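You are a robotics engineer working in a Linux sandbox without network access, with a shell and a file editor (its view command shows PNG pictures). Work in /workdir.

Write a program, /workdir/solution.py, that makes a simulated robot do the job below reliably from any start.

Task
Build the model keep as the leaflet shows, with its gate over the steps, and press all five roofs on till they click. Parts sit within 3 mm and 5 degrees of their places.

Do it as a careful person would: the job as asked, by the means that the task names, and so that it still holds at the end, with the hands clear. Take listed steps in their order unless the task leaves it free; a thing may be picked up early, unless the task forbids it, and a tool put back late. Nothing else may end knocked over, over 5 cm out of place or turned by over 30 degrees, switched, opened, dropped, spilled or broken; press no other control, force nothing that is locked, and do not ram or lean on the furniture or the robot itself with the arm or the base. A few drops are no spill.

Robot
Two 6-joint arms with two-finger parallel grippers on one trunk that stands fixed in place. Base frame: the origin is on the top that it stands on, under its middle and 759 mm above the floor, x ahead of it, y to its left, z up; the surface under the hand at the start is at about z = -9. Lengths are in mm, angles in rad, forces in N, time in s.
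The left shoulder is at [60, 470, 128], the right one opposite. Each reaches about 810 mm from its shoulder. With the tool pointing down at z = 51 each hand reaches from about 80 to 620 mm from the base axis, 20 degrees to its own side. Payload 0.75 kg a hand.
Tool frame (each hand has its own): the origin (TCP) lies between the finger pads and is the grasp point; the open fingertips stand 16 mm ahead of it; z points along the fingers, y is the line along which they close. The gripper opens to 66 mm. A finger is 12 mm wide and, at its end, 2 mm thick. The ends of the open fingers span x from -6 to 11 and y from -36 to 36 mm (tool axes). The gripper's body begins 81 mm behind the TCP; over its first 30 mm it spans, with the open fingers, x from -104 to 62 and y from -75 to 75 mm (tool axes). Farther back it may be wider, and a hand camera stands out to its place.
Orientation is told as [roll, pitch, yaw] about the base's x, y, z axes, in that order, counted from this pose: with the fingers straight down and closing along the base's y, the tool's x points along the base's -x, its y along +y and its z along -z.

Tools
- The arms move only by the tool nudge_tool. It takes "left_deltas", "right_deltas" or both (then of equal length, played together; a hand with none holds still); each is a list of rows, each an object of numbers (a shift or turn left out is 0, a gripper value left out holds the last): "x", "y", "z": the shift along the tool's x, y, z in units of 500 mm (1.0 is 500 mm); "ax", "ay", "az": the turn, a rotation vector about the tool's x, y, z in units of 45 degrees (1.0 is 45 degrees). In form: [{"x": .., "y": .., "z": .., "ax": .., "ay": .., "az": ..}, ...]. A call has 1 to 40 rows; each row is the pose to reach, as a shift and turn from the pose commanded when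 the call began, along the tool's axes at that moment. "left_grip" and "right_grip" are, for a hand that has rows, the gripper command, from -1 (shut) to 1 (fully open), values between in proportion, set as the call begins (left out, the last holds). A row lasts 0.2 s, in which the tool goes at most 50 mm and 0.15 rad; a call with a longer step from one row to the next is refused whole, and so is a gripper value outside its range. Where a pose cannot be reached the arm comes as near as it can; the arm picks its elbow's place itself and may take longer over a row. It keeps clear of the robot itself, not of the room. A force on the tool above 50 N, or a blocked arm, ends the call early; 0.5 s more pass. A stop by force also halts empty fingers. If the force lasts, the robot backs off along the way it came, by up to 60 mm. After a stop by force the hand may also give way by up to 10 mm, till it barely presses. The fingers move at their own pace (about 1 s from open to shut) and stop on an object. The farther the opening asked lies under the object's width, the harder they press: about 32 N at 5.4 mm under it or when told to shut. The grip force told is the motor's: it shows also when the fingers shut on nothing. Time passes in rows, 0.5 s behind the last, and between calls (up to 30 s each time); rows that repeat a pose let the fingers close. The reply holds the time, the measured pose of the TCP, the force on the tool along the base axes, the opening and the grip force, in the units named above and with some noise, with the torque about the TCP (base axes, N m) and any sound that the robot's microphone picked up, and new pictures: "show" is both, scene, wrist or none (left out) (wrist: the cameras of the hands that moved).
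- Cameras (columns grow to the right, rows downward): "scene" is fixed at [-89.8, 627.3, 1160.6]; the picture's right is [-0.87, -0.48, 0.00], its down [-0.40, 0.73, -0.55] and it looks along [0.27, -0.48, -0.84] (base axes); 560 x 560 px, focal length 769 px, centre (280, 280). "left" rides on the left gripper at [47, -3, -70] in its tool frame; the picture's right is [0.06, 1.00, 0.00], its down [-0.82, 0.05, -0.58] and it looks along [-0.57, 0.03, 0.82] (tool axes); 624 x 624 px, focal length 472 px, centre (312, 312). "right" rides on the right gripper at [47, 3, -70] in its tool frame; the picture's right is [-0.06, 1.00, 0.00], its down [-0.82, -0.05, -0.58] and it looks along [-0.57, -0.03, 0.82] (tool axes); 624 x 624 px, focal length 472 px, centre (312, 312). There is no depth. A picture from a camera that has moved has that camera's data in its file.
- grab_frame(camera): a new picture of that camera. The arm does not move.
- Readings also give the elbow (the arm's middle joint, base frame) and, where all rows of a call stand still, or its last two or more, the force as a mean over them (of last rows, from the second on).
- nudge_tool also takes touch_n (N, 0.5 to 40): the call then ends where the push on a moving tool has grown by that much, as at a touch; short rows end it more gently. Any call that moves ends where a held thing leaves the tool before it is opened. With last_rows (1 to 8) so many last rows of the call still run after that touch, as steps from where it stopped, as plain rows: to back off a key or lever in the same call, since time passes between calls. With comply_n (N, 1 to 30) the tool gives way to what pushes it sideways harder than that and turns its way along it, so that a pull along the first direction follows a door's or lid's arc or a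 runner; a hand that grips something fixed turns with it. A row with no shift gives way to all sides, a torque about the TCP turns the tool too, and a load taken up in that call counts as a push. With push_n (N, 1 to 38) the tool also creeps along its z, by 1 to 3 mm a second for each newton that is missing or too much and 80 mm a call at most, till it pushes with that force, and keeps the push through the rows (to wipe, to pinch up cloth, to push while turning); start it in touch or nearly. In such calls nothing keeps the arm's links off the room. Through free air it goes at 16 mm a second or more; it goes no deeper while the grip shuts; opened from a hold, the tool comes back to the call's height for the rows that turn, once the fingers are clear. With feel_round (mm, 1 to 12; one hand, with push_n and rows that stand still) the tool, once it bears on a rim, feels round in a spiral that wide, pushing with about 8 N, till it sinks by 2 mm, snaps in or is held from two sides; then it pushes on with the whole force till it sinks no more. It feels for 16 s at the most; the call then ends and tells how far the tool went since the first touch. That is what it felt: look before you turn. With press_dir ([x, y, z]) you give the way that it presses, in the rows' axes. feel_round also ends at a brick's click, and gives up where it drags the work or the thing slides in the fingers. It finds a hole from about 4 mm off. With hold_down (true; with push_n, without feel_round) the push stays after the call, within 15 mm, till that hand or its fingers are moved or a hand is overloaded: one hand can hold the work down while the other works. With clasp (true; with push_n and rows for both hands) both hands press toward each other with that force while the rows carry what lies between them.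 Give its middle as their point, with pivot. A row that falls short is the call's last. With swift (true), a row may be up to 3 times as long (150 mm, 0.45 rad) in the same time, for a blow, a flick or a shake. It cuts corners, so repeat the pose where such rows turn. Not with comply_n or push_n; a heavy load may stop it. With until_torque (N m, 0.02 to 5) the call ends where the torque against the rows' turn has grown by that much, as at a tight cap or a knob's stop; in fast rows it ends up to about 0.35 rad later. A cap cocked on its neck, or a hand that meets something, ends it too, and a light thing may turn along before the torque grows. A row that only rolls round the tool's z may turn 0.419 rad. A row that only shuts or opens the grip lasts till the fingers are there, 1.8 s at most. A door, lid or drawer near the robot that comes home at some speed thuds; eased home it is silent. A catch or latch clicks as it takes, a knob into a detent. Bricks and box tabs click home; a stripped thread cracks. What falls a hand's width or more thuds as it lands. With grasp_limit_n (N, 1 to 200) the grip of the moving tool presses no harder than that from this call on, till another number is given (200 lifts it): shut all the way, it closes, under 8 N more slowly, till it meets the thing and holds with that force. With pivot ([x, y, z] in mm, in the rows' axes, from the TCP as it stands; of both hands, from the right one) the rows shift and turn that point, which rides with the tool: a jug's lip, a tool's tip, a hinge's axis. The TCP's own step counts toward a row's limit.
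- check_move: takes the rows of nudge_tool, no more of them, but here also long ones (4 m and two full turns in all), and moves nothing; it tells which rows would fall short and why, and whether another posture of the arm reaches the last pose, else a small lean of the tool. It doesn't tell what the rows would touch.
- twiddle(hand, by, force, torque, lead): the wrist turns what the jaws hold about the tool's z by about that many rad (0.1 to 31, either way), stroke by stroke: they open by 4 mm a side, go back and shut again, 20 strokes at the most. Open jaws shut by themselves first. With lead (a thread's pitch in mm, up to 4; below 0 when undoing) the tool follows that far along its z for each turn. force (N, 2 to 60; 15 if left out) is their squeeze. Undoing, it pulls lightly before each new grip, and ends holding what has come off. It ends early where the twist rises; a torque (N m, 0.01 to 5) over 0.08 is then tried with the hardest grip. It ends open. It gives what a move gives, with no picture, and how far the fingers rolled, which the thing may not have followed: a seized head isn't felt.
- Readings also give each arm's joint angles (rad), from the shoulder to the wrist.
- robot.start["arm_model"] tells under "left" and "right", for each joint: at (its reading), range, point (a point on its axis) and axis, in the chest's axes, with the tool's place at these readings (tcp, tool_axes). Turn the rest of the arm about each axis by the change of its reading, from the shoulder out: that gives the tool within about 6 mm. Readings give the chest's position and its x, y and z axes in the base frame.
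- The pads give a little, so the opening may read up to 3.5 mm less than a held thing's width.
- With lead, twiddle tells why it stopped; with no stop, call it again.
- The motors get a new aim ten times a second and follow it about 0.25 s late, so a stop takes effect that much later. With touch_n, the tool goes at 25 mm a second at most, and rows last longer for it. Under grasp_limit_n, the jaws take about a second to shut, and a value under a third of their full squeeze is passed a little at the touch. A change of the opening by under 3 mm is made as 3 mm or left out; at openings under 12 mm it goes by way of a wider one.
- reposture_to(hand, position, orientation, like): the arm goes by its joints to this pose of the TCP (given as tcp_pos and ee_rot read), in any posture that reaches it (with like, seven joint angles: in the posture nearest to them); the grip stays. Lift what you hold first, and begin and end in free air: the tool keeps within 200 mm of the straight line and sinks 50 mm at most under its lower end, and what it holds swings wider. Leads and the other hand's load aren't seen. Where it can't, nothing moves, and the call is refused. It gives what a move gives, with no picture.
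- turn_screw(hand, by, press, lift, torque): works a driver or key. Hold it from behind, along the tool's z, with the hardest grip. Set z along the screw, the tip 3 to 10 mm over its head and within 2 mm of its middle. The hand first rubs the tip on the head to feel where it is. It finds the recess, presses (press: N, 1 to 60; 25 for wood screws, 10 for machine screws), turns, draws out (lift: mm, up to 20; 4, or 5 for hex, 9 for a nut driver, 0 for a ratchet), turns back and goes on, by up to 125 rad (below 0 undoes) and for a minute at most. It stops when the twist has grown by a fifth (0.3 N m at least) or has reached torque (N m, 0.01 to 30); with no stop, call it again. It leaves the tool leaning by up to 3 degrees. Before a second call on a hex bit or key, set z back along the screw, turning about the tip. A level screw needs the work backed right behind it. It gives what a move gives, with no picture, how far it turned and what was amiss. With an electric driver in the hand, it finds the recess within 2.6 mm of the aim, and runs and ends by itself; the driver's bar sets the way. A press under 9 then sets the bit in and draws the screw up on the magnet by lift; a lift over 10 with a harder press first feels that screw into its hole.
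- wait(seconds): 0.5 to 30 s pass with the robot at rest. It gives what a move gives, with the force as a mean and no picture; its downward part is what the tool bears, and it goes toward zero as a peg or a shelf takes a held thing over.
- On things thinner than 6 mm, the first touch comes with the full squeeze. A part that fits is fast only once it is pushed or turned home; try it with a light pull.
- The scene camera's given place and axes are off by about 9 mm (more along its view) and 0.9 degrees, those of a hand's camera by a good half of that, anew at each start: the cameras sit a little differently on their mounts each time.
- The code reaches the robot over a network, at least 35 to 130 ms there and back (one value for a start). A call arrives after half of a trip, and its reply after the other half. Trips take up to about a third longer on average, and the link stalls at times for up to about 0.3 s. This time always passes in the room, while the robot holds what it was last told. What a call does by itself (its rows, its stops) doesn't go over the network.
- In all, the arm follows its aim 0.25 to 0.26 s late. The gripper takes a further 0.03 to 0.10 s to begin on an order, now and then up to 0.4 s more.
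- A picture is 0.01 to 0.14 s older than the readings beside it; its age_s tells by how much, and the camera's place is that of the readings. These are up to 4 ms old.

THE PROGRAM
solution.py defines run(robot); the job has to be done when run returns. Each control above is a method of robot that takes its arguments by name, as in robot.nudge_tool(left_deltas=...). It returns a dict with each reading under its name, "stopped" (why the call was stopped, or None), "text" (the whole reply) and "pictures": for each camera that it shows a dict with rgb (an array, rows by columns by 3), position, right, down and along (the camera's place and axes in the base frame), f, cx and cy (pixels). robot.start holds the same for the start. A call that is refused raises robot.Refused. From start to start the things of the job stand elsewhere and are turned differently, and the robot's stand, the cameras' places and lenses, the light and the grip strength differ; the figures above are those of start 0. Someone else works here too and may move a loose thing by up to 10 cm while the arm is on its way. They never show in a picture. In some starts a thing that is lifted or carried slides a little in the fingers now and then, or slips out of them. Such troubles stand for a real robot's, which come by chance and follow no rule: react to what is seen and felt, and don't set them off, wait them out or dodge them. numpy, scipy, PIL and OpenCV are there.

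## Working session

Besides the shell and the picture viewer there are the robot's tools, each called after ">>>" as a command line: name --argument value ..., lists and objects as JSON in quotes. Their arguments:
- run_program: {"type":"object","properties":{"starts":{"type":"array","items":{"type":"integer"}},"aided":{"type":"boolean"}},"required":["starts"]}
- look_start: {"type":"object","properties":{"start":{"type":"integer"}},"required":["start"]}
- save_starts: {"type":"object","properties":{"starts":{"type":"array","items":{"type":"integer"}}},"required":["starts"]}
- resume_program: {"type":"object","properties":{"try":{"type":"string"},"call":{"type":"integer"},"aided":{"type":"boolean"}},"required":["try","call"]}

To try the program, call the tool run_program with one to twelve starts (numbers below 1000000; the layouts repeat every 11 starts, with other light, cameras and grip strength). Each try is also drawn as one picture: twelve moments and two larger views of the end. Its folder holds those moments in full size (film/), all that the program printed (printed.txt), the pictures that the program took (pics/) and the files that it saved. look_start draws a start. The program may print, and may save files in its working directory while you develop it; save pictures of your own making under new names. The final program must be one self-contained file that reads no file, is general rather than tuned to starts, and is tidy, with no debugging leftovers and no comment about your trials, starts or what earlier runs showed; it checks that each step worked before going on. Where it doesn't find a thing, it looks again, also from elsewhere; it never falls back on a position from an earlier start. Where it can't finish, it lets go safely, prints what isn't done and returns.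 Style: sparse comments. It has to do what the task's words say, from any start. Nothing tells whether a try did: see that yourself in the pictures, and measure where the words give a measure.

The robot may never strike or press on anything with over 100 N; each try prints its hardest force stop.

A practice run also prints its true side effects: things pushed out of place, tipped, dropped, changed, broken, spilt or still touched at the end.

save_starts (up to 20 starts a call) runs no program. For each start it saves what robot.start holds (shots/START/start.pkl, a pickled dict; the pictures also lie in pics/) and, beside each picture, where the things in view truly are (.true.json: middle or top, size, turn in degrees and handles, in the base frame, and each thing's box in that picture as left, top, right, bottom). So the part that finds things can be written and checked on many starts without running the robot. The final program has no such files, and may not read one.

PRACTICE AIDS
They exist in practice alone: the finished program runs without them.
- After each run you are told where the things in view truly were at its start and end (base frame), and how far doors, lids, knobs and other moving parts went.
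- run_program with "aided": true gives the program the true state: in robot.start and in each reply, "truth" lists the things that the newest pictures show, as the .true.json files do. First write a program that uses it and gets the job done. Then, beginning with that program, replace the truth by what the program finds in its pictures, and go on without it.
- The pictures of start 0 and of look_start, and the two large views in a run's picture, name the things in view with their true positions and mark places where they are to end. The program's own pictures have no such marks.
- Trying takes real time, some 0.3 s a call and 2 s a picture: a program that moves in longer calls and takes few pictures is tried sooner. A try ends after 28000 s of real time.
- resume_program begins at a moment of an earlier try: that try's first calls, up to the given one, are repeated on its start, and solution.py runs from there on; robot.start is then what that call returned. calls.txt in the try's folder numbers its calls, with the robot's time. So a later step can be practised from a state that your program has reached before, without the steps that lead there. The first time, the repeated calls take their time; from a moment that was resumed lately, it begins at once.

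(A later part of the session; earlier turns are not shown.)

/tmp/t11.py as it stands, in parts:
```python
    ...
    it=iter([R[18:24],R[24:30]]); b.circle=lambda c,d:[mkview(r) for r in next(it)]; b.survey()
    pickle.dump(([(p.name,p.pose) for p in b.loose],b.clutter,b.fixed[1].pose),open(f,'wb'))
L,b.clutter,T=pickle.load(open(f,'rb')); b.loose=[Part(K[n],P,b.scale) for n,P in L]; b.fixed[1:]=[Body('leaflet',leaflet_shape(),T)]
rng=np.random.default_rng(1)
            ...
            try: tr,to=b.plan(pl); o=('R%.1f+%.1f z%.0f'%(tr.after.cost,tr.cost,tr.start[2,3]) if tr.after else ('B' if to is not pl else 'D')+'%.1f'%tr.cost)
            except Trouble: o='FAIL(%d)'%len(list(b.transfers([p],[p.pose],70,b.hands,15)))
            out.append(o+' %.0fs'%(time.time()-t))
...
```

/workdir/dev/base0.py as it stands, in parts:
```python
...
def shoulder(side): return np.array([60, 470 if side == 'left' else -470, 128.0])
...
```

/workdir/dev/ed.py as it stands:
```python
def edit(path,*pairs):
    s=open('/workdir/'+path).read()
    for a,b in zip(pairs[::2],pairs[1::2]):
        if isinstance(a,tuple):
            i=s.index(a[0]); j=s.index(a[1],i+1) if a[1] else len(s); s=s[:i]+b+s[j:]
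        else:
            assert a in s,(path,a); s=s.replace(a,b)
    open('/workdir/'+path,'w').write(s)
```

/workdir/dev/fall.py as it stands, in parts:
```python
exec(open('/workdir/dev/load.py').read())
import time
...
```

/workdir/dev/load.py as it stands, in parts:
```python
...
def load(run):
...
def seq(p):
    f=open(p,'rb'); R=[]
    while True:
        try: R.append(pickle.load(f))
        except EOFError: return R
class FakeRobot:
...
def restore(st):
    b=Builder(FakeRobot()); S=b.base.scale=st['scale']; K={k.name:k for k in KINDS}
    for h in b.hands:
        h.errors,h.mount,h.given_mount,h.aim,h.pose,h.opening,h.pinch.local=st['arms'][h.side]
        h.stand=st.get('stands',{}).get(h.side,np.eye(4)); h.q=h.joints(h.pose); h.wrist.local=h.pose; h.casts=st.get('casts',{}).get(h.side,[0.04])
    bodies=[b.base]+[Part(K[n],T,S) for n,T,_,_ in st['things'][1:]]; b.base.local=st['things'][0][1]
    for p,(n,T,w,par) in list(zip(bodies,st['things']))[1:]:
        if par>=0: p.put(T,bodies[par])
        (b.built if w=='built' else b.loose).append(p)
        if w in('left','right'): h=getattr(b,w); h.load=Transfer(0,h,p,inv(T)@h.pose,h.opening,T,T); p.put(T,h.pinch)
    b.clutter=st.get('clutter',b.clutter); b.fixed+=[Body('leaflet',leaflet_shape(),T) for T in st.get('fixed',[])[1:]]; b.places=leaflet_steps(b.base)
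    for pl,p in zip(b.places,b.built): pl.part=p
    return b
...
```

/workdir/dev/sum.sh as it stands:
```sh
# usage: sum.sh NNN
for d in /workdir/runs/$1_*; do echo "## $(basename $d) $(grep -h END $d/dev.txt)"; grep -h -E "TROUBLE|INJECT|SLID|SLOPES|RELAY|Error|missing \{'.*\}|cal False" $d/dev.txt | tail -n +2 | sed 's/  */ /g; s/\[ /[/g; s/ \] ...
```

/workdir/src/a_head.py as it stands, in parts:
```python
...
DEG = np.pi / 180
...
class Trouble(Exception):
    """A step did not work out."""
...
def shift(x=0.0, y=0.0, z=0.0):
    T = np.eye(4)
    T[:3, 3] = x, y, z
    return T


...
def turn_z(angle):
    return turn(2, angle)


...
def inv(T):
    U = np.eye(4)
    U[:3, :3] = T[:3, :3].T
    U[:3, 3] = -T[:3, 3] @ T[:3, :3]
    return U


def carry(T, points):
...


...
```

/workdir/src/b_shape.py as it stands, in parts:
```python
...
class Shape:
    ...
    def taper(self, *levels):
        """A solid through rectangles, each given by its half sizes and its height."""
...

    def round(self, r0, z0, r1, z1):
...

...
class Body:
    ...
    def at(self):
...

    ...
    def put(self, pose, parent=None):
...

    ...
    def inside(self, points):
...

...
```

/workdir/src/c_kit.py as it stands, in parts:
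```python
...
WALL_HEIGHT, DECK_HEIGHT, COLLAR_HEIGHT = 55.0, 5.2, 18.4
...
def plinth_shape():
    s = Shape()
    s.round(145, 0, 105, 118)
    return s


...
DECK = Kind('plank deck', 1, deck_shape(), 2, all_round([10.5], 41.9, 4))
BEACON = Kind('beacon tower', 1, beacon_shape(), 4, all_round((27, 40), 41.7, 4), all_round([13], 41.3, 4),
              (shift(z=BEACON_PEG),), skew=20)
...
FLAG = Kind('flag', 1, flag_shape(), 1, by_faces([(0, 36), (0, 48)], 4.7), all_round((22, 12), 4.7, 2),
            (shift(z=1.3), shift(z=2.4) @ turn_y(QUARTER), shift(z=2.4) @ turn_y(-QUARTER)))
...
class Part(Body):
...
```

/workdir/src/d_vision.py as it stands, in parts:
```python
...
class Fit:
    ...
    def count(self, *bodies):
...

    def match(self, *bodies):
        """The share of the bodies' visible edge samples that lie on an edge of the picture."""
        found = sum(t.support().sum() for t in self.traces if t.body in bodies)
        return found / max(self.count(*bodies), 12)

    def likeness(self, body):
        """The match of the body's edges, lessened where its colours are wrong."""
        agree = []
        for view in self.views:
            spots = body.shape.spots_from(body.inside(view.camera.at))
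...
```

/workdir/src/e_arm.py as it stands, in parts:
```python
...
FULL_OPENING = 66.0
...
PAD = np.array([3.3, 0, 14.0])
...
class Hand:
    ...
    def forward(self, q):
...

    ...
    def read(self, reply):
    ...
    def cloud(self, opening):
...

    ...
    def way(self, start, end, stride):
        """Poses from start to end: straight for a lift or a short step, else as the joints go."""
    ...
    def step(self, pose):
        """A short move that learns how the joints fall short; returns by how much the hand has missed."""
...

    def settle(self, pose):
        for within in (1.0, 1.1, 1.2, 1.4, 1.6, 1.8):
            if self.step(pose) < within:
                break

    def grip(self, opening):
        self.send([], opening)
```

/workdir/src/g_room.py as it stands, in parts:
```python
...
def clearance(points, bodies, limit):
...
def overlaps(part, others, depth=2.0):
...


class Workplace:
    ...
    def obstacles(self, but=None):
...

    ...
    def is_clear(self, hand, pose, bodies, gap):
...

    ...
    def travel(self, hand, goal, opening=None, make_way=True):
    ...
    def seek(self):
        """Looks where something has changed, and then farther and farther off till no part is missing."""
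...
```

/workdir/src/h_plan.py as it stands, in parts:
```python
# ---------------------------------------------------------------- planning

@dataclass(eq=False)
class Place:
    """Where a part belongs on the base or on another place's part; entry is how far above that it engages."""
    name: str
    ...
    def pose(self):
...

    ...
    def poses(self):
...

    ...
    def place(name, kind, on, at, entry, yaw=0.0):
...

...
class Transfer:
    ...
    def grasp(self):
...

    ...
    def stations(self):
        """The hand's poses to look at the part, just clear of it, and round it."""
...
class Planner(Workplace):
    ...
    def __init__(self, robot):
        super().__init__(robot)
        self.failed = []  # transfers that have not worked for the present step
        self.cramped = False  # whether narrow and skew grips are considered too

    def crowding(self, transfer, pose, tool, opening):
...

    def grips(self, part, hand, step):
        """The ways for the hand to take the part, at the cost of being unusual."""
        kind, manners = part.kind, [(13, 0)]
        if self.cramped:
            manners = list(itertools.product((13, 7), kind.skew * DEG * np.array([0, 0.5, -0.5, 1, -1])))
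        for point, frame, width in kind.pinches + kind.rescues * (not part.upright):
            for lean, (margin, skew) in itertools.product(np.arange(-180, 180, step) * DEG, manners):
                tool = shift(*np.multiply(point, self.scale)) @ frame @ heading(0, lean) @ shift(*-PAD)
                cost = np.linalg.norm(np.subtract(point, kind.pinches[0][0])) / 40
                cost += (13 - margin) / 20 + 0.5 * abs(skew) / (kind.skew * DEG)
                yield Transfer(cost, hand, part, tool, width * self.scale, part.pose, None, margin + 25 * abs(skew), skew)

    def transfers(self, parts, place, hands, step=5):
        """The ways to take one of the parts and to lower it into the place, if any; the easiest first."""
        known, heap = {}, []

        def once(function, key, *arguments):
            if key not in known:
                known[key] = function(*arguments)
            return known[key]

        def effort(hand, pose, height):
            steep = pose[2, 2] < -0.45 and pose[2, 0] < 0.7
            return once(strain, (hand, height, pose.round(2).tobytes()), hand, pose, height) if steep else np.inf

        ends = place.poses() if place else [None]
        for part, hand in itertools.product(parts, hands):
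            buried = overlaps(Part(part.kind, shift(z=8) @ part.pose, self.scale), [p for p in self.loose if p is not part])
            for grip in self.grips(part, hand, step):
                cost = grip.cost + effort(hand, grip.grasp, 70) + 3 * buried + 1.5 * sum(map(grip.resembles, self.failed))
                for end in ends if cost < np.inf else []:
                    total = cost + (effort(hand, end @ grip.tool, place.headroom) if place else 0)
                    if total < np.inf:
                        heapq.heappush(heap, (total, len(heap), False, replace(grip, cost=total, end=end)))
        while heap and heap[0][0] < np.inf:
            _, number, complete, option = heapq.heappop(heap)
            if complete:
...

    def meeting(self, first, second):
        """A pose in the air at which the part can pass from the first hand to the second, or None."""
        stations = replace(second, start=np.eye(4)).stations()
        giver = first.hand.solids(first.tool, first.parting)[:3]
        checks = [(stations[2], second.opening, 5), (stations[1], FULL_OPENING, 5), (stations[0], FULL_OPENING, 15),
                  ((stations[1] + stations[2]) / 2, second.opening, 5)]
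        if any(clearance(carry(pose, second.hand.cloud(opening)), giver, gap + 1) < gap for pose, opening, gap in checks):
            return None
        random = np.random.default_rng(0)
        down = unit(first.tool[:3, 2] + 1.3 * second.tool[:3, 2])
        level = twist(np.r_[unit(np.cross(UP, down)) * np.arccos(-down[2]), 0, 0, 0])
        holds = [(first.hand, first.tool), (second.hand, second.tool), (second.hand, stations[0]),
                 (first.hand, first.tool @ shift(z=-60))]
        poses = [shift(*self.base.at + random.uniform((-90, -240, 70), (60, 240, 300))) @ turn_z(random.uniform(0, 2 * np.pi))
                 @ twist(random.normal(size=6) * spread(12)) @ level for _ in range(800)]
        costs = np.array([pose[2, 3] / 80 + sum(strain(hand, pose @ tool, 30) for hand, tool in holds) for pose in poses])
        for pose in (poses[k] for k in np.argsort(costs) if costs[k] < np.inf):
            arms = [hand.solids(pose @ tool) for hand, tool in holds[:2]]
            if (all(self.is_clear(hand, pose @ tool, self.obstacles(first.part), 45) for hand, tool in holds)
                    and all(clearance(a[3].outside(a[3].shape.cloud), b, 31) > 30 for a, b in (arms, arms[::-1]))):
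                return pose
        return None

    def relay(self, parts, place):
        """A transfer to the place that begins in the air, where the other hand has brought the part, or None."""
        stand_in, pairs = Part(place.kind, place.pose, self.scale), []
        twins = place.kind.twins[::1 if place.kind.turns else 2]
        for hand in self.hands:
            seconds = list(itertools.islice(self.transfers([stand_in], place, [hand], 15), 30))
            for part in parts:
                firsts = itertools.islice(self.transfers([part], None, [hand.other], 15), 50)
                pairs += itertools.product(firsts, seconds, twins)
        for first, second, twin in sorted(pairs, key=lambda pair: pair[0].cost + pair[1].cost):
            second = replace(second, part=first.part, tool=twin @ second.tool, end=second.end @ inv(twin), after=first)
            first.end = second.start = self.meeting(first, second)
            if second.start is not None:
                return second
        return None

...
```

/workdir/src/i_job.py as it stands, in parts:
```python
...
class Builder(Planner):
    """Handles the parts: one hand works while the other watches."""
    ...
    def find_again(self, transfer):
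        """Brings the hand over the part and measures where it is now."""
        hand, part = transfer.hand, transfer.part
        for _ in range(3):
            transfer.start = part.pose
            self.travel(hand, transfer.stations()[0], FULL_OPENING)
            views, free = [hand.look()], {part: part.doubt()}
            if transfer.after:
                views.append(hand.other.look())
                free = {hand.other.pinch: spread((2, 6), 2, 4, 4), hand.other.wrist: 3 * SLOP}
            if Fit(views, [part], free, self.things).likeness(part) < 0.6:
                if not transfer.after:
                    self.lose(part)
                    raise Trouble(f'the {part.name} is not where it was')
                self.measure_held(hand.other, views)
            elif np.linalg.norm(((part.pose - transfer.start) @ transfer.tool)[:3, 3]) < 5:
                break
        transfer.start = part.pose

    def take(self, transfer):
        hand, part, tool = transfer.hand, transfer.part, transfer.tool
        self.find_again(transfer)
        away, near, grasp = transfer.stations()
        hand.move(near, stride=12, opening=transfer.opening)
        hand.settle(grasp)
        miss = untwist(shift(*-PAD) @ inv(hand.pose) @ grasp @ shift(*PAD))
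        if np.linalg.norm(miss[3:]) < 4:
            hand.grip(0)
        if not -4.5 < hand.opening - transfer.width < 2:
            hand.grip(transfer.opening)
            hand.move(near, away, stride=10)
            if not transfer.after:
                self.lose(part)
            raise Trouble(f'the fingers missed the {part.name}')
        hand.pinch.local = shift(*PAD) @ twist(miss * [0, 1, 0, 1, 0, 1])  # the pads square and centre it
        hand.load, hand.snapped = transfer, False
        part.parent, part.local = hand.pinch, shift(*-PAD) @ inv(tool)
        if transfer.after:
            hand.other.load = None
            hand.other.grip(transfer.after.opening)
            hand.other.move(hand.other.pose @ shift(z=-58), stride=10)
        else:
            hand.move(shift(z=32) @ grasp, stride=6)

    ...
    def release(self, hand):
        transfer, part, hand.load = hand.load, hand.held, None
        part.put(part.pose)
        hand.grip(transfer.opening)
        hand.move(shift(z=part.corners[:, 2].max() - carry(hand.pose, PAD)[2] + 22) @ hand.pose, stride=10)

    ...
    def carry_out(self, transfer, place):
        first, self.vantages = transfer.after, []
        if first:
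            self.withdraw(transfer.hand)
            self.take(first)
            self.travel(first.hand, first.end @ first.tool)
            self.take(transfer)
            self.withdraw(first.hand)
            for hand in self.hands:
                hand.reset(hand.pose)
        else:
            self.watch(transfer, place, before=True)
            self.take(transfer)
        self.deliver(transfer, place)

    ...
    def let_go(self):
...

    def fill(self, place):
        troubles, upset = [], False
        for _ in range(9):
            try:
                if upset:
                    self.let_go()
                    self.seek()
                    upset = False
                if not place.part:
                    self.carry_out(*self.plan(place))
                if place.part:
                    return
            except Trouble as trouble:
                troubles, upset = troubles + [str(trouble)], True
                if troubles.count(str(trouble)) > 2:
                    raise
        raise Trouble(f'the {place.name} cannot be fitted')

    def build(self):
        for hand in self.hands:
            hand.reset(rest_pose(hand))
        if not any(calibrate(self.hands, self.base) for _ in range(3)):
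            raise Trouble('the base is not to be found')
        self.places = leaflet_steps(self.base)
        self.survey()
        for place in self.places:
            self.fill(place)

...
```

```bash
cd /workdir && cat > /tmp/e1.py <<'EOF'
exec(open('/workdir/dev/ed.py').read())
edit('src/h_plan.py',
"""        self.cramped = False  # whether narrow and skew grips are considered too
""","",
'''    def grips(self, part, hand, step):
        """The ways for the hand to take the part, at the cost of being unusual."""
        kind, manners = part.kind, [(13, 0)]
        if self.cramped:
''','''    def grips(self, part, hand, step, cramped):
        """The ways for the hand to take the part; in a cramped spot also narrow and skew ones."""
        kind, manners = part.kind, [(13, 0)]
        if cramped:
''',
"def transfers(self, parts, place, hands, step=5):","def transfers(self, parts, place, hands, step, cramped=False):",
"self.grips(part, hand, step):","self.grips(part, hand, step, cramped):",
("    def meeting(","    def meeting("[:0]+'        """A pose in the air'),
'''    def direct(self, parts, place, cramped=False):
        """The cost, the transfer and the goal of the easiest way straight to the place."""
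        transfer = next(self.transfers(parts, place, self.hands, 10 if cramped else 5, cramped), None)
        return (transfer.cost, transfer, place) if transfer else NO_WAY

    def meeting(self, first, second):
''',
("    def relay(",None),
'''    def relay(self, parts, place, cramped):
        """The easiest way by which one hand picks a part up and passes it to the other in the air."""
        stand_in, pairs = Part(place.kind, place.pose, self.scale), []
        twins = place.kind.twins[::1 if place.kind.turns else 2]
        for hand in self.hands:
            seconds = (way for way in self.transfers([stand_in], place, [hand], 15) if np.allclose(way.end, way.start))
            seconds = list(itertools.islice(seconds, 30))
            for part in parts:
                firsts = itertools.islice(self.transfers([part], None, [hand.other], 15, cramped), 50)
                pairs += itertools.product(firsts, seconds, twins)
        for first, second, twin in sorted(pairs, key=lambda pair: pair[0].cost + pair[1].cost / 2):
            second = replace(second, part=first.part, tool=twin @ second.tool, end=second.end @ inv(twin), after=first)
            first.end = second.start = self.meeting(first, second)
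            if second.start is not None:
                return first.cost + second.cost / 2 + 2.5, second, place
        return NO_WAY

    def benches(self, kind):
        """Places in the middle of the keep where a part can stand for a while."""
        height = (WALL_HEIGHT + COLLAR_HEIGHT) * any(part.kind is DECK for part in self.built) + kind.rests[0][2, 3]
        for yaw in np.array([0, 90, 45, -45]) * DEG:
            bench = Place('bench', kind, self.base, shift(z=height * self.scale) @ turn_z(yaw), 0)
            if kind not in (BEACON, FLAG) and not overlaps(Part(kind, bench.pose, self.scale), self.built):
                yield bench

    def detour(self, parts, place, cramped):
        """The easiest way to a bench, from where the part is taken with a better grip."""
        ways = [NO_WAY]
        for bench in self.benches(place.kind):
            cost, first, _ = self.direct(parts, bench, cramped)
            if first:
                ways.append((cost + self.direct([Part(place.kind, bench.pose, self.scale)], place)[0] + 1, first, bench))
        return min(ways, key=lambda way: way[0])

    def plan(self, place):
        """The transfer that next brings a part toward its place, and where it leaves it."""
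        parts = [part for part in self.loose if part.kind is place.kind]
        parts = [part for part in parts if np.abs(self.base.inside(part.corners)[:, :2]).max(1).min() < 85] or parts
        if not parts:
            raise Trouble(f'no {place.kind.name} is to be found')
        best = NO_WAY
        for means, cramped, fair_cost in ((self.direct, False, 2), (self.detour, False, 3), (self.direct, True, 3.5),
                                          (self.detour, True, 5), (self.relay, False, 5.5), (self.relay, True, np.inf)):
            best = min(best, means(parts, place, cramped), key=lambda way: way[0])
            if best[0] < fair_cost:
                return best[1:]
        raise Trouble(f'no {place.kind.name} can be brought there')


''',
'''# ---------------------------------------------------------------- planning
''','''# ---------------------------------------------------------------- planning

NO_WAY = np.inf, None, None

''')
edit('src/e_arm.py',
("    def settle(","    def grip("),
'''    def settle(self, pose):
        """Closes in on a pose, till the hand is there or something holds it up."""
        last = np.inf
        for within in (1.0, 1.1, 1.2, 1.4, 1.6, 1.8):
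            miss = self.step(pose)
            if miss < within or miss > max(3, 0.85 * last):
                break
            last = miss

''')
edit('src/i_job.py',
"hand.other.grip(transfer.after.opening)","hand.other.grip(transfer.after.parting)",
"""        part.put(part.pose)
        hand.grip(transfer.opening)""","""        part.put(part.pose)
        hand.grip(transfer.parting)""",
"""            self.travel(hand, transfer.stations()[0], FULL_OPENING)
""","""            poses = [shift(z=lift) @ transfer.stations()[0] for lift in (0, 15, 30, 50)]
            self.travel(hand, next((pose for pose in poses if self.is_clear(hand, pose, self.obstacles(part), 6)), poses[-1]),
                        FULL_OPENING)
""",
("    def fill(","    def build("),
'''    def fill(self, place):
        troubles, upset, self.failed = [], False, []
        for _ in range(10):
            try:
                if upset:
                    self.let_go()
                    self.seek()
                    upset = False
                if not place.part:
                    self.carry_out(*self.plan(place))
                if place.part:
                    return
            except Trouble as trouble:
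                troubles, upset = troubles + [str(trouble)], True
                if troubles.count(str(trouble)) > (3 if self.failed else 2):
                    raise
        raise Trouble(f'the {place.name} cannot be fitted')

''',
'''        first, self.vantages = transfer.after, []
        if first:
''','''        first, self.vantages = transfer.after, []
        self.failed.append(first or transfer)
        if first:
''')
edit('src/h_plan.py',"self.failed = []  # transfers that have not worked for the present step","self.tried = []  # the transfers of the present step so far","self.failed","self.tried")
edit('src/i_job.py',"self.failed","self.tried")
edit('dev/load.py',"for T in st.get('fixed',[])[1:]]","for T in (lambda f:f[-1:] if len(f) in (2,4) else [])(st.get('fixed',[]))]")
edit('src/d_vision.py',"return found\n\n\n\n\nclass Relief","return found\n\n\nclass Relief")
EOF
python3 /tmp/e1.py
sed -i 's/b.fixed\[1\].at/b.fixed[-1].at/' /tmp/t10.py
sed -i "s/b.fixed\[1\].pose/b.fixed[-1].pose/; s/b.fixed\[1:\]=/b.fixed[3:]=/; s/b.transfers(\[p\],\[p.pose\],70,b.hands,15)/b.transfers([p],None,b.hands,15,True)/" /tmp/t11.py
cat > /tmp/t38.py <<'EOF'
exec(open('/workdir/dev/load.py').read())
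np.set_printoptions(precision=0)
for run,n in (('014_start9',669),('014_start7',201),('014_start5',0)):
    S=seq('/workdir/runs/'+run+'/plans.pkl'); s=[s for s in S if s[0]>=n][0] if n else S[-1]; b=restore(s[2]); pl=[p for p in b.places if p.name==s[1]][0]
    P=[p for p in b.loose if p.kind is pl.kind]; print(run,pl.name,P[0].at,P[0].pose[:3,2]*10)
    for k in range(3):
        t0=time.time()
        try: tr,to=b.plan(pl)
        except Trouble as e: print(e,time.time()-t0); break
        f=tr.after or tr; b.tried.append(f)
        print('  ',to.name,'relay' if tr.after else '',f.hand.side,'%.2f %.2f'%(f.cost,tr.cost),carry(f.tool,PAD),f.grasp[:3,2]*10,f.margin,f.skew/DEG,'%.0fs'%(time.time()-t0))
EOF
sed -i '1a import time' /tmp/t38.py
cat dev/fall.py | head -20; (python3 /tmp/t38.py & python3 /tmp/t11.py 012_start4 > /tmp/o11.txt 2>&1; wait); cat /tmp/o11.txt
```

```text
exec(open('/workdir/dev/load.py').read())
import time
def cases():
    for run in ('012_start4','012_start17','012_start20'):
        R=load('/workdir/runs/'+run); D=[r for r in R if r['tag'].startswith('drop')]
        for k in range(0,len(D),6): yield run[9:]+'/'+str(D[k+2]['n']),D[k:k+6]
def setup(rs):
    b=restore(rs[-1]['state']); vs=[mkview(r) for r in rs]
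    for v in vs:
        if not np.ndim(v.cast): v.cast=np.array([v.cast,{'4':-.02,'17':-.03,'20':-.1}[rs[0]['file'].split('start')[1].split('/')[0]]])
    t=rs[0]['tag'].split(); c=np.array([float(t[-3]),float(t[-2]),b.floor]); kind={k.name:k for k in KINDS}[' '.join(t[1:-3])]
    truth={}
    for r in rs:
        for x in r['truth'] or []: truth[(x['name'],)+tuple(np.round(np.array(x['centre'])/3))]=x
    return b,vs,c,kind,list(truth.values())
014_start9 front battlement [288. 134.  -1.] [ -2. -10.   0.]
   front battlement relay left 2.83 2.11 [ 0.  0. 10.] [ 5. -1. -9.] 7.0 0.0 4s
   front battlement relay left 2.44 2.91 [ 0. 17. 10.] [ -0.  -1. -10.] 9.617993877991495 6.0 5s
   front battlement relay left 2.96 2.11 [ 0. 33. 10.] [ -0.  -1. -10.] 9.617993877991495 6.0 7s
014_start7 front left tower [372. 109.  22.] [10. -0.  0.]
   bench  left 3.89 3.89 [ 0.  0. 51.] [-4. -1. -9.] 24.344640137963143 26.0 4s
   bench  left 4.33 4.33 [ 0.  0. 35.] [-4. -1. -9.] 24.344640137963143 26.0 6s
   front left tower relay left 1.15 0.73 [ 0.  0. 75.] [  0.  -0. -10.] 24.344640137963143 26.0 8s
014_start5 back right roof [ 211. -431.   -1.] [-0. -0. 10.]
   back right roof  right 3.44 3.44 [0. 0. 5.] [-3. -1. -9.] 7.0 0.0 4s
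   back right roof  right 4.94 4.94 [0. 0. 5.] [-3. -1. -9.] 7.0 0.0 4s
   back right roof  right 6.44 6.44 [0. 0. 5.] [-3. -1. -9.] 7.0 0.0 7s
front left tower R2.2+0.1 z208 5s | R2.4+0.1 z110 6s | FAIL(0) 6s | B4.3 5s | D3.2 2s | R1.2+0.1 z110 5s | FAIL(0) 6s | R1.1+0.1 z215 5s
left window wall R1.0+1.3 z182 4s | R1.3+1.3 z182 4s | R0.9+1.3 z185 4s | R1.0+1.3 z182 4s | R1.2+1.3 z182 4s | R0.8+1.3 z170 4s | R1.7+1.3 z185 4s | R1.9+1.3 z182 4s
front gate wall R0.7+1.6 z185 4s | R0.7+1.6 z182 4s | R0.8+1.6 z170 4s | R0.8+1.6 z185 4s | R0.6+1.6 z185 4s | R0.7+1.6 z182 4s | R0.9+1.6 z182 4s | R1.6+0.1 z186 4s
front battlement R0.7+1.9 z182 4s | R0.8+1.3 z182 3s | R0.5+1.9 z182 3s | R0.5+1.9 z182 4s | R0.5+1.9 z182 3s | R0.5+1.9 z182 3s | R0.5+1.9 z186 3s | R1.1+1.3 z213 4s
beacon tower D2.3 0s | D3.1 1s | D2.1 0s | D3.1 1s | D2.1 0s | D2.4 0s | D2.2 0s | D3.1 0s
back right roof R0.1+2.0 z250 2s | R0.2+2.0 z252 2s | R0.1+2.0 z252 2s | R0.6+2.0 z222 2s | R0.5+2.0 z264 2s | R0.2+2.0 z252 2s | R0.1+2.0 z252 2s | R0.3+2.0 z222 2s
big roof R0.1+0.4 z293 2s | R0.2+0.4 z284 2s | R0.4+0.4 z293 2s | R0.2+0.4 z293 2s | R0.1+0.4 z293 2s | R0.4+0.4 z284 2s | R0.6+0.4 z226 2s | R0.2+0.4 z284 2s
flag FAIL(0) 1s | R1.0+0.8 z238 1s | R1.1+0.8 z284 1s | R0.4+0.8 z284 1s | FAIL(0) 1s | R1.4+0.8 z284 1s | R0.6+0.8 z284 1s | R0.6+0.8 z238 1s
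```

```bash
cd /workdir && cat > /tmp/t39.py <<'EOF'
import time
exec(open('/workdir/dev/load.py').read())
np.set_printoptions(precision=0)
for run in sys.argv[1:]:
    S=seq('/workdir/runs/'+run+'/plans.pkl'); b=restore(S[0][2]); t=time.time(); out=[]
    for pl in b.places:
        while not pl.part:
            tr,to=b.plan(pl); 
            out.append('%.1f'%tr.cost+(' %s%s %s l%.0f m%.0f s%.0f|'%(pl.name,' B' if to is not pl else '',tr.part.at[:2],np.arcsin(-tr.tool[2,0])/DEG,tr.margin,tr.skew/DEG) if tr.cost>2 or to is not pl or tr.after else ''))
            tr.part.put(to.pose,to.host)
            if to is pl: pl.part=tr.part; b.loose.remove(tr.part); b.built.append(tr.part)
    print(run,'%.0fs'%(time.time()-t),*out)
EOF
ls runs/*/plans.pkl; (python3 /tmp/t39.py 014_start2 014_start5 > /tmp/o1.txt 2>&1 & python3 /tmp/t39.py 014_start7 014_start9; wait); cat /tmp/o1.txt; cat dev/x3.py; grep -h -v "^\[.*fit" runs/016_start5/dev.txt | tail -30 | cut -c1-160
```

```text
runs/013_start13/plans.pkl
runs/013_start14/plans.pkl
runs/013_start8/plans.pkl
runs/014_start2/plans.pkl
runs/014_start5/plans.pkl
runs/014_start7/plans.pkl
runs/014_start9/plans.pkl
014_start7 13s 1.2 0.6 0.2 0.0 0.4 right window wall B [294. 209.] l5 m13 s0| 0.2 1.2 0.4 0.2 0.3 2.5 right battlement [192. 222.] l40 m13 s0| 1.0 1.8 2.6 front battlement [209. 355.] l-5 m13 s0| 0.2 0.6 1.5 0.3 0.9 0.4 1.2
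014_start2 13s 1.6 0.7 0.3 0.0 0.8 right window wall B [326. 185.] l10 m13 s0| 0.2 2.2 back window wall [377. 172.] l20 m13 s0| 0.5 0.7 0.2 2.4 right battlement [274. 197.] l35 m13 s0| 1.4 0.8 1.7 0.0 0.5 1.3 0.3 0.7 0.3 1.0
014_start5 14s 1.2 0.4 0.2 0.1 0.3 right window wall B [321. 176.] l5 m13 s0| 0.2 1.2 0.3 0.2 0.9 2.1 right battlement [222. 179.] l30 m13 s0| 1.1 0.6 0.6 0.0 0.4 0.7 0.4 3.4 back right roof [ 211. -431.] l-20 m7 s0| 0.0 0.6

def run(robot):
    import pickle
    b = Builder(robot); rng = np.random.default_rng(1); out = []
    for h in b.hands: h.reset(rest_pose(h))
    for h in b.hands:
        n = 0
        while n < 700:
            c = h.shoulder[:2] if n % 4 else np.array([0, 0])
            a, r = rng.uniform(-1.7, 1.7), rng.uniform(80, 260)
            pose = shift(c[0] + r * np.cos(a), c[1] + r * np.sin(a), rng.uniform(10, 260)) @ heading(rng.uniform(-3.2, 3.2), rng.uniform(-.5, .8) * (rng.random() < .7))
            if h.room(pose) < 0.05: continue
            n += 1
            step = untwist(inv(h.aim) @ pose) / np.repeat([np.pi / 4, 500], 3)
            try: o = robot.check_move(**{h.side + '_deltas': [dict(zip(('ax', 'ay', 'az', 'x', 'y', 'z'), step.tolist()))]})
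            except robot.Refused as e: o = dict(text='REFUSED ' + str(e))
            out.append((h.side, pose, o))
    pickle.dump(out, open('x3.pkl', 'wb'))Traceback (most recent call last):
  File "/tmp/t39.py", line 8, in <module>
    tr,to=b.plan(pl);
          ~~~~~~^^^^
  File "/workdir/src/h_plan.py", line 242, in plan
    raise Trouble(f'no {place.kind.name} is to be found')
Trouble: no gate wall is to be found
grep: runs/016_start5/dev.txt: No such file or directory
```

```bash
cd /workdir && cat > /tmp/t40.py <<'EOF'
exec(open('/workdir/dev/load.py').read())
import re,collections
D=pickle.load(open('runs/016_start5/x3.pkl','rb')); b=Builder(FakeRobot())
print(collections.Counter(re.sub(r'[-\d.]+','#',o['text'])[:110] for _,_,o in D).most_common(6))
rows=[]
for s,T,o in D:
    h=getattr(b,s); P=carry(T,h.cloud(66)); rows.append((clearance(P,b.fixed[1:],80),clearance(P,b.fixed[:1],80),'meet' in o['text'],T[2,3],np.hypot(*(T[:3,3]-h.shoulder)[:2])))
r=np.array(rows); r=r[r[:,1]>30]
for lo,hi in ((-99,-40),(-40,-30),(-30,-20),(-20,-10),(-10,0),(0,10),(10,20),(20,40)):
    m=(r[:,0]>=lo)&(r[:,0]<hi); print(lo,hi,*['%d/%d'%(r[m&k,2].sum(),(m&k).sum()) for k in (r[:,3]<40,(r[:,3]>=40)&(r[:,3]<80),(r[:,3]>=80)&(r[:,3]<130),r[:,3]>=130)])
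EOF
python3 /tmp/t40.py; ls shots/5 shots/5/pics; grep -h "==.*roof" runs/011_start5/dev.txt runs/011_start16/dev.txt | cut -c1-110
```

```text
[('every row is in reach', 1065), ("right hand would fall short: row # (row #: the arm would meet the robot's body; short by # mm and # rad; no cl", 88), ("left hand would fall short: row # (row #: the arm would meet the robot's body; short by # mm and # rad; no cle", 86), ('left hand would fall short: row # (row #: joint # at its end (# is at the shoulder); short by # mm and # rad; ', 73), ('right hand would fall short: row # (row #: joint # at its end (# is at the shoulder); short by # mm and # rad;', 73), ("left hand would fall short: row # (row #: the arm would meet the robot's body; short by # mm and # rad; anothe", 8)]
-99 -40 37/38 30/31 6/6 0/0
-40 -30 8/8 13/14 10/11 0/0
-30 -20 8/8 11/14 11/17 0/0
-20 -10 1/7 6/9 12/24 0/0
-10 0 0/4 4/11 5/20 0/1
0 10 1/14 0/11 1/20 1/19
10 20 0/9 0/9 0/18 1/15
20 40 1/13 0/24 0/45 0/56
shots/5:
pics
start.pkl

shots/5/pics:
000_left.json
000_left.png
000_left.true.json
000_right.json
000_right.png
000_right.true.json
000_scene.json
000_scene.png
000_scene.true.json
[391] == front left roof right small roof [ 214.4 -293.7   -0.9] cost 0.36 lean -0 pinch [0.  0.  5.3] q [1.3 
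[411] == back left roof right small roof [ 216.2 -225.6   -1. ] cost 0.65 lean 10 pinch [0.  0.  5.3] q [ 1.1 
[433] == front right roof right small roof [ 212.8 -361.9   -0.9] cost 0.34 lean -0 pinch [0.  0.  5.3] q [1.3
[450] == front right roof right small roof [ 241.6 -223.7   -1.5] cost 0.34 lean -0 pinch [0.  0.  5.3] q [1.3
[474] == back right roof right small roof [ 211.3 -430.3   -1. ] cost 0.58 lean -0 pinch [0.  0.  5.3] q [ 1. 
[498] == big roof right big roof [ 335.1 -415.7   -1. ] cost 0.01 lean -0 pinch [0.  0.  5.3] q [ 1.1  0.4  1.
[388] == front left roof right small roof [ 213.5 -293.6   -3. ] cost 0.34 lean -0 pinch [0.  0.  5.3] q [1.3 
[412] == back left roof right small roof [ 215.2 -224.9   -3.2] cost 0.65 lean 10 pinch [0.  0.  5.3] q [ 1.1 
[437] == front right roof right small roof [ 212.1 -361.9   -3. ] cost 0.33 lean -0 pinch [0.  0.  5.3] q [1.3
[462] == back right roof right small roof [ 210.3 -430.5   -2.9] cost 0.56 lean -0 pinch [0.  0.  5.3] q [ 1. 
[491] == big roof right big roof [ 334.3 -415.9   -3. ] cost 0.01 lean -0 pinch [0.  0.  5.3] q [ 1.1  0.4  1.
```

View /workdir/runs/014_start5/film.png

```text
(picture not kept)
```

```bash
cd /workdir && cat > /tmp/t41.py <<'EOF'
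exec(open('/workdir/dev/load.py').read())
from scipy.optimize import differential_evolution as de
D=pickle.load(open('runs/016_start5/x3.pkl','rb')); b=Builder(FakeRobot()); print(b.right.shoulder)
X=[];Y=[]
for s,T,o in D:
    h=getattr(b,s); P=carry(T,h.cloud(66))
    if clearance(P,b.fixed[:1],80)>30 and ('meet' in o['text'] or 'every' in o['text']) and -60<clearance(P,b.fixed[1:],80)<30: X.append((P-[*h.shoulder[:2],0])*[1,h.sign,1]); Y.append('meet' in o['text'])
X=np.array(X,'f4');Y=np.array(Y); print(X.shape,Y.sum())
def m1(p,X): return np.maximum(np.hypot(X[...,0]-p[3],X[...,1])-(p[0]+(p[1]-p[0])*X[...,2]/p[2]),X[...,2]-p[2]).min(-1)
def m2(p,X): return np.maximum(np.maximum(X[...,0]-p[0],abs(X[...,1])-p[1]),X[...,2]-p[2]).min(-1)
def m3(p,X): return np.minimum(m2(p[:3],X),m1([p[3],p[3],p[4],0],X))
M=seq('runs/011_start5/moves.pkl'); G=[carry(b.right.forward(m['q']),b.right.cloud(m['w']))-[*b.right.shoulder[:2],0] for m in M if 474<m['n']<484 and m['side']=='right']; G=np.array(G)*[1,-1,1]
print([ (m['who'][1]) for m in M if 474<m['n']<484 and m['side']=='right'], m1([145,105,118,0],G))
for m,B in ((m1,[(80,170),(40,130),(60,200),(-40,30)]),(m2,[(50,150),(50,150),(30,160)]),(m3,[(50,150),(50,150),(10,120),(40,130),(60,200)])):
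    r=de(lambda p:(1/(1+np.exp(np.clip(-m(p,X)*(2*Y-1)/2,-30,30)))).sum(),B,maxiter=30,popsize=8,seed=0,polish=False)
    d=m(r.x,X); print(m.__name__,r.x,'wrong',((d<0)!=Y).sum(),np.sort(d[Y])[-8:],np.sort(d[~Y])[:5],'grasp',m(r.x,G))
EOF
python3 /tmp/t41.py
```

```text
[  60.  -470.1  127.9]
(373, 1301, 3) 167
['travel', 'travel', 'take', 'settle', 'settle', 'settle', 'settle'] [159.8    0.65   5.17 -21.13 -21.07 -20.91 -20.73]
m1 [127.69 116.09  91.73 -10.32] wrong 25 [11.35 15.63 16.81 20.19 20.46 28.5  34.32 36.36] [-10.44  -8.98  -8.34  -7.37  -4.48] grasp [148.8   12.47  29.09  -8.62  -8.6   -8.75  -8.73]
m2 [91.16 92.13 94.18] wrong 32 [14.35 16.39 17.73 18.   21.1  26.04 33.9  58.75] [-9.82 -6.86 -4.19 -2.54 -2.34] grasp [104.19   5.01  15.14  -2.68  -2.62  -2.41  -2.22]
m3 [ 82.66  84.97  70.9  108.29  92.58] wrong 24 [14.78 14.79 15.95 19.33 19.6  27.64 35.5  43.23] [-6.04 -5.85 -5.26 -2.42 -1.85] grasp [127.1   11.17  26.64  -9.48  -9.46  -9.6   -9.64]
```

```bash
cd /workdir && cat > /tmp/e2.py <<'EOF'
exec(open('/workdir/dev/ed.py').read())
edit('src/c_kit.py',"    s.round(145, 0, 105, 118)\n","    s.taper((85, 85, 0), (85, 85, 90))\n")
edit('src/i_job.py',
"""            self.travel(hand, next((pose for pose in poses if self.is_clear(hand, pose, self.obstacles(part), 6)), poses[-1]),
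                        FULL_OPENING)
""","""            clear = [pose for pose in poses if self.is_clear(hand, pose, self.obstacles(part), 24)]
            self.travel(hand, clear[0] if clear else poses[-1], FULL_OPENING)
""")
EOF
python3 /tmp/e2.py; python3 /tmp/t38.py | tail -4; sh mk.sh dev/drop.py
```

```text
014_start5 back right roof [ 211. -431.   -1.] [-0. -0. 10.]
   back right roof  right 1.35 1.35 [0. 0. 5.] [  0.   0. -10.] 13 0.0 1s
   back right roof  right 1.98 1.98 [0. 0. 5.] [  0.   0. -10.] 13 0.0 1s
   back right roof  right 2.68 2.68 [0. 0. 5.] [ -1.   0. -10.] 13 0.0 1s
```

>>> run_program --starts '[5,7,9,3]' --aided true

```text
start 5: the program ran to its end; ended at 1006 s after 586 calls; force stops 0; side effects: none; picture: runs/017_start5/film.png
truly, at the start (base frame, mm): keep base middle [240.0, -32.0, 3.0], turned -100.0 degrees; corner tower middle [435.0, 337.0, 52.0], turned -92.0 degrees; corner tower middle [433.0, 271.0, 52.0], turned -92.0 degrees; corner tower middle [431.0, 204.0, 52.0], turned -92.0 degrees; corner tower middle [430.0, 138.0, 52.0], turned -92.0 degrees; gate wall middle [320.0, 305.0, 26.0], turned -92.0 degrees; battlement middle [270.0, 306.0, 8.0], turned -92.0 degrees; window wall middle [317.0, 176.0, 26.0], turned -92.0 degrees; battlement middle [266.0, 177.0, 8.0], turned -92.0 degrees; window wall middle [370.0, 303.0, 26.0], turned -92.0 degrees; battlement middle [221.0, 307.0, 8.0], turned -92.0 degrees; window wall middle [367.0, 175.0, 26.0], turned -92.0 degrees; battlement middle [218.0, 179.0, 8.0], turned -92.0 degrees; plank deck middle [368.0, -283.0, 7.0], turned -91.0 degrees; beacon tower middle [410.0, -418.0, 36.0], turned -91.0 degrees; model flag middle [267.0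, -429.0, 31.0], turned -91.0 degrees
truly, at the end (base frame, mm): keep base middle [240.0, -32.0, 3.0], turned -100.0 degrees; corner tower middle [299.0, -106.0, 55.0], turned -100.0 degrees; corner tower middle [198.0, 38.0, 55.0], turned 170.0 degrees; corner tower middle [321.0, 17.0, 55.0], turned -100.0 degrees; corner tower middle [177.0, -85.0, 55.0], turned -100.0 degrees; gate wall middle [187.0, -23.0, 43.0], turned -100.0 degrees; battlement middle [187.0, -23.0, 90.0], turned -100.0 degrees; battlement middle [310.0, -45.0, 90.0], turned -100.0 degrees; window wall middle [260.0, 28.0, 43.0], turned -10.0 degrees; battlement middle [260.0, 27.0, 90.0], turned -10.0 degrees; battlement middle [238.0, -95.0, 90.0], turned 170.0 degrees; plank deck middle [249.0, -33.0, 83.0], turned -100.0 degrees; beacon tower middle [250.0, -33.0, 120.0], turned -10.0 degrees; model flag middle [267.0, -429.0, 31.0], turned -91.0 degrees; small roof middle [321.0, 17.0, 122.0], turned -86.0 degrees; small roof middle [198.0, 38.0, 122.0], turned -73.0 degrees
Stopped: a pose was out of reach.
Not done: back right roof, big roof, flag
built 17

start 7: the program ran to its end; ended at 2438 s after 770 calls; force stops 0; side effects: none; picture: runs/017_start7/film.png
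truly, at the start (base frame, mm): keep base middle [297.0, -16.0, 2.0], turned -85.0 degrees; corner tower middle [431.0, 360.0, 53.0], turned -97.0 degrees; corner tower middle [422.0, 292.0, 53.0], turned -97.0 degrees; corner tower middle [414.0, 223.0, 53.0], turned -97.0 degrees; corner tower middle [405.0, 155.0, 53.0], turned -97.0 degrees; gate wall middle [309.0, 339.0, 26.0], turned -97.0 degrees; battlement middle [257.0, 346.0, 7.0], turned -97.0 degrees; window wall middle [292.0, 206.0, 26.0], turned -97.0 degrees; battlement middle [240.0, 213.0, 7.0], turned -97.0 degrees; window wall middle [361.0, 332.0, 26.0], turned -97.0 degrees; battlement middle [208.0, 352.0, 7.0], turned -97.0 degrees; window wall middle [344.0, 200.0, 26.0], turned -97.0 degrees; battlement middle [190.0, 219.0, 7.0], turned -97.0 degrees; plank deck middle [395.0, -233.0, 6.0], turned -73.0 degrees; model flag middle [342.0, -410.0, 31.0], turned -73.0 degrees; small roof middle [221.0, -226.0, 16.0], turned -73.0 degrees
truly, at the end (base frame, mm): keep base middle [298.0, -22.0, 2.0], turned -87.0 degrees; corner tower middle [376.0, -82.0, 57.0], turned -86.0 degrees; corner tower middle [381.0, 102.0, 18.0], turned 83.0 degrees; corner tower middle [368.0, 48.0, 57.0], turned -87.0 degrees; corner tower middle [246.0, -89.0, 57.0], turned -87.0 degrees; gate wall middle [309.0, 339.0, 26.0], turned -97.0 degrees; battlement middle [257.0, 346.0, 7.0], turned -97.0 degrees; window wall middle [274.0, 208.0, 15.0], turned -97.0 degrees; battlement middle [240.0, 213.0, 7.0], turned -97.0 degrees; window wall middle [361.0, 332.0, 26.0], turned -97.0 degrees; battlement middle [208.0, 352.0, 7.0], turned -97.0 degrees; window wall middle [325.0, 202.0, 14.0], turned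 -97.0 degrees; battlement middle [191.0, 219.0, 7.0], turned -97.0 degrees; plank deck middle [395.0, -233.0, 6.0], turned -73.0 degrees; beacon tower middle [480.0, -353.0, 37.0], turned -73.0 degrees; model flag middle [342.0, -410.0, 31.0], turned -73.0 degrees
Stopped: no corner tower is to be found.
Not done: front left tower, right window wall, back window wall, left window wall, front gate wall, deck, right battlement, back battlement, left battlement, front battlement, beacon tower, front left roof, back left roof, front right roof, back right roof, big roof, flag
built 3

start 9: the program ran to its end; ended at 713 s after 399 calls; force stops 0; side effects: none; picture: runs/017_start9/film.png
truly, at the start (base frame, mm): keep base middle [326.0, -7.0, 2.0], turned -81.0 degrees; corner tower middle [396.0, 374.0, 48.0], turned -86.0 degrees; corner tower middle [401.0, 313.0, 48.0], turned -86.0 degrees; corner tower middle [406.0, 252.0, 48.0], turned -86.0 degrees; corner tower middle [410.0, 190.0, 48.0], turned -86.0 degrees; gate wall middle [293.0, 334.0, 24.0], turned -86.0 degrees; battlement middle [247.0, 330.0, 7.0], turned -86.0 degrees; window wall middle [303.0, 215.0, 24.0], turned -86.0 degrees; battlement middle [256.0, 211.0, 7.0], turned -86.0 degrees; window wall middle [340.0, 337.0, 24.0], turned -86.0 degrees; battlement middle [202.0, 327.0, 7.0], turned -86.0 degrees; window wall middle [349.0, 218.0, 24.0], turned -86.0 degrees; battlement middle [211.0, 208.0, 7.0], turned -86.0 degrees; plank deck middle [420.0, -251.0, 6.0], turned -85.0 degrees; beacon tower middle [471.0, -371.0, 33.0], turned -85.0 degrees; model flag middle [340.0, -396.0, 28.0], turned -85.0 degrees
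truly, at the end (base frame, mm): keep base middle [326.0, -7.0, 2.0], turned -81.0 degrees; corner tower middle [268.0, 42.0, 51.0], turned -170.0 degrees; corner tower middle [382.0, 61.0, 51.0], turned -81.0 degrees; corner tower middle [287.0, -73.0, 51.0], turned -80.0 degrees; corner tower middle [401.0, -54.0, 51.0], turned -81.0 degrees; gate wall middle [278.0, -16.0, 40.0], turned -81.0 degrees; battlement middle [247.0, 330.0, 7.0], turned -86.0 degrees; window wall middle [345.0, -63.0, 40.0], turned -170.0 degrees; battlement middle [356.0, -57.0, 78.0], turned -127.0 degrees; battlement middle [202.0, 327.0, 7.0], turned -86.0 degrees; battlement middle [211.0, 208.0, 7.0], turned -86.0 degrees; plank deck middle [335.0, -5.0, 76.0], turned -80.0 degrees; beacon tower middle [471.0, -371.0, 33.0], turned -85.0 degrees; model flag middle [340.0, -396.0, 28.0], turned -85.0 degrees; small roof middle [269.0, -213.0, 14.0], turned -85.0 degrees; small roof middle [274.0, -276.0, 14.0], turned -85.0 degrees
Stopped: no battlement can be brought there.
Not done: right battlement, back battlement, left battlement, front battlement, beacon tower, front left roof, back left roof, front right roof, back right roof, big roof, flag
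built 9

start 3: the program ran to its end; ended at 429 s after 192 calls; force stops 0; side effects: none; picture: runs/017_start3/film.png
truly, at the start (base frame, mm): keep base middle [302.0, -9.0, 6.0], turned -60.0 degrees; corner tower middle [389.0, 394.0, 52.0], turned -81.0 degrees; corner tower middle [399.0, 333.0, 52.0], turned -81.0 degrees; corner tower middle [409.0, 272.0, 52.0], turned -81.0 degrees; corner tower middle [419.0, 211.0, 52.0], turned -81.0 degrees; gate wall middle [290.0, 345.0, 28.0], turned -81.0 degrees; battlement middle [244.0, 337.0, 11.0], turned -81.0 degrees; window wall middle [309.0, 226.0, 28.0], turned -81.0 degrees; battlement middle [263.0, 219.0, 11.0], turned -81.0 degrees; window wall middle [336.0, 352.0, 28.0], turned -81.0 degrees; battlement middle [200.0, 330.0, 11.0], turned -81.0 degrees; window wall middle [355.0, 234.0, 28.0], turned -81.0 degrees; battlement middle [219.0, 212.0, 11.0], turned -81.0 degrees; plank deck middle [395.0, -224.0, 10.0], turned -77.0 degrees; beacon tower middle [463.0, -336.0, 37.0], turned -77.0 degrees; small roof middle [240.0, -207.0, 18.0], turned -77.0 degrees
truly, at the end (base frame, mm): keep base middle [302.0, -9.0, 6.0], turned -61.0 degrees; corner tower middle [332.0, 74.0, 55.0], turned -150.0 degrees; corner tower middle [288.0, -84.0, 55.0], turned -61.0 degrees; corner tower middle [230.0, 17.0, 55.0], turned 29.0 degrees; corner tower middle [388.0, -27.0, 55.0], turned -60.0 degrees; gate wall middle [289.0, 344.0, 28.0], turned -81.0 degrees; battlement middle [243.0, 337.0, 11.0], turned -81.0 degrees; window wall middle [308.0, 226.0, 28.0], turned -81.0 degrees; battlement middle [262.0, 219.0, 11.0], turned -81.0 degrees; window wall middle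 [335.0, 352.0, 28.0], turned -81.0 degrees; battlement middle [199.0, 330.0, 11.0], turned -81.0 degrees; window wall middle [354.0, 234.0, 28.0], turned -81.0 degrees; battlement middle [218.0, 212.0, 11.0], turned -81.0 degrees; plank deck middle [395.0, -224.0, 10.0], turned -77.0 degrees; beacon tower middle [463.0, -336.0, 37.0], turned -77.0 degrees; model flag middle [337.0, -378.0, 32.0], turned -77.0 degrees
Stopped: there is no free way for the hand.
Not done: right window wall, back window wall, left window wall, front gate wall, deck, right battlement, back battlement, left battlement, front battlement, beacon tower, front left roof, back left roof, front right roof, back right roof, big roof, flag
built 4
```

```bash
cd /workdir && sh dev/sum.sh 017 130
```

```text
## 017_start3 [192] END built 4 t 529 cpu 134
[93] INJECT corner tower [403.9 273.9 107.2]
[95] TROUBLE seat injected drop
[181] TROUBLE travel there is no free way for the hand
[183] TROUBLE travel there is no free way for the hand
[185] TROUBLE travel there is no free way for the hand
[187] TROUBLE travel there is no free way for the hand
## 017_start5 [586] END built 17 t 1108 cpu 154
[370] TROUBLE take the battlement is not where it was
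[457] SLID small roof [-0.2 0.4 0. -0.4 -0.4 -4.3] L0.92
[502] INJECT small roof [241.3 -258.9 84.]
[504] TROUBLE seat injected drop
[549] TROUBLE take a pose was out of reach
[559] TROUBLE take a pose was out of reach
[569] TROUBLE take a pose was out of reach
[579] TROUBLE take a pose was out of reach
## 017_start7 [770] END built 3 t 2808 cpu 1092
[146] INJECT corner tower [358.2 160. 105.6]
[148] TROUBLE seat injected drop
[176] TROUBLE take the fingers missed the corner tower
[191] RELAY left [0. 0. 35.3] [0. 75. 0. -14.4 0. 34.8] meet [25.3 45.1 -45.8 340. -133.1 141.8]
[201] TROUBLE take the fingers missed the corner tower
[226] TROUBLE take the fingers missed the corner tower
[241] missing {'corner tower': 1} clutter 10671 cpu 254
[254] missing {'corner tower': 1} clutter 10439 cpu 279
[267] missing {'corner tower': 1} clutter 11457 cpu 302
[280] missing {'corner tower': 1} clutter 10677 cpu 316
[293] missing {'corner tower': 1} clutter 10853 cpu 331
[305] missing {'corner tower': 1} clutter 12931 cpu 355
[318] missing {'corner tower': 1} clutter 14417 cpu 380
[331] missing {'corner tower': 1} clutter 14944 cpu 404
[344] missing {'corner tower': 1} clutter 15319 cpu 426
[357] missing {'corner tower': 1} clutter 15313 cpu 444
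[370] missing {'corner tower': 1} clutter 16148 cpu 467
[370] TROUBLE plan no corner tower is to be found
[385] missing {'corner tower': 1} clutter 16718 cpu 495
[398] missing {'corner tower': 1} clutter 16510 cpu 519
[411] missing {'corner tower': 1} clutter 17028 cpu 540
[424] missing {'corner tower': 1} clutter 17319 cpu 565
[437] missing {'corner tower': 1} clutter 16361 cpu 578
[450] missing {'corner tower': 1} clutter 16322 cpu 592
[463] missing {'corner tower': 1} clutter 16479 cpu 619
[476] missing {'corner tower': 1} clutter 16804 cpu 646
[489] missing {'corner tower': 1} clutter 16828 cpu 667
[502] missing {'corner tower': 1} clutter 17408 cpu 692
[502] TROUBLE plan no corner tower is to be found
[517] missing {'corner tower': 1} clutter 17798 cpu 721
[530] missing {'corner tower': 1} clutter 17631 cpu 745
[543] missing {'corner tower': 1} clutter 18118 cpu 766
[556] missing {'corner tower': 1} clutter 18594 cpu 789
[569] missing {'corner tower': 1} clutter 17481 cpu 800
[582] missing {'corner tower': 1} clutter 17526 cpu 811
[595] missing {'corner tower': 1} clutter 17485 cpu 833
[608] missing {'corner tower': 1} clutter 17733 cpu 857
[621] missing {'corner tower': 1} clutter 17676 cpu 875
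[634] missing {'corner tower': 1} clutter 18009 cpu 895
[634] TROUBLE plan no corner tower is to be found
[649] missing {'corner tower': 1} clutter 18433 cpu 919
[662] missing {'corner tower': 1} clutter 18206 cpu 941
[675] missing {'corner tower': 1} clutter 18810 cpu 962
[688] missing {'corner tower': 1} clutter 19157 cpu 985
[701] missing {'corner tower': 1} clutter 17904 cpu 999
[714] missing {'corner tower': 1} clutter 17959 cpu 1010
[727] missing {'corner tower': 1} clutter 18098 cpu 1033
[740] missing {'corner tower': 1} clutter 18322 cpu 1056
[753] missing {'corner tower': 1} clutter 18276 cpu 1071
[766] missing {'corner tower': 1} clutter 18689 cpu 1092
[766] TROUBLE plan no corner tower is to be found
## 017_start9 [399] END built 9 t 832 cpu 160
[144] SLID corner tower [-0.1 -0.8 -0.2 3.2 -0.2 0.9] L0.86
[290] INJECT plank deck [428. -163.3 110.2]
[292] TROUBLE seat injected drop
[367] INJECT battlement [342.4 -27.2 114.6]
[369] TROUBLE seat injected drop
[389] TROUBLE plan no battlement can be brought there
[391] TROUBLE plan no battlement can be brought there
[393] TROUBLE plan no battlement can be brought there
[395] TROUBLE plan no battlement can be brought there
```

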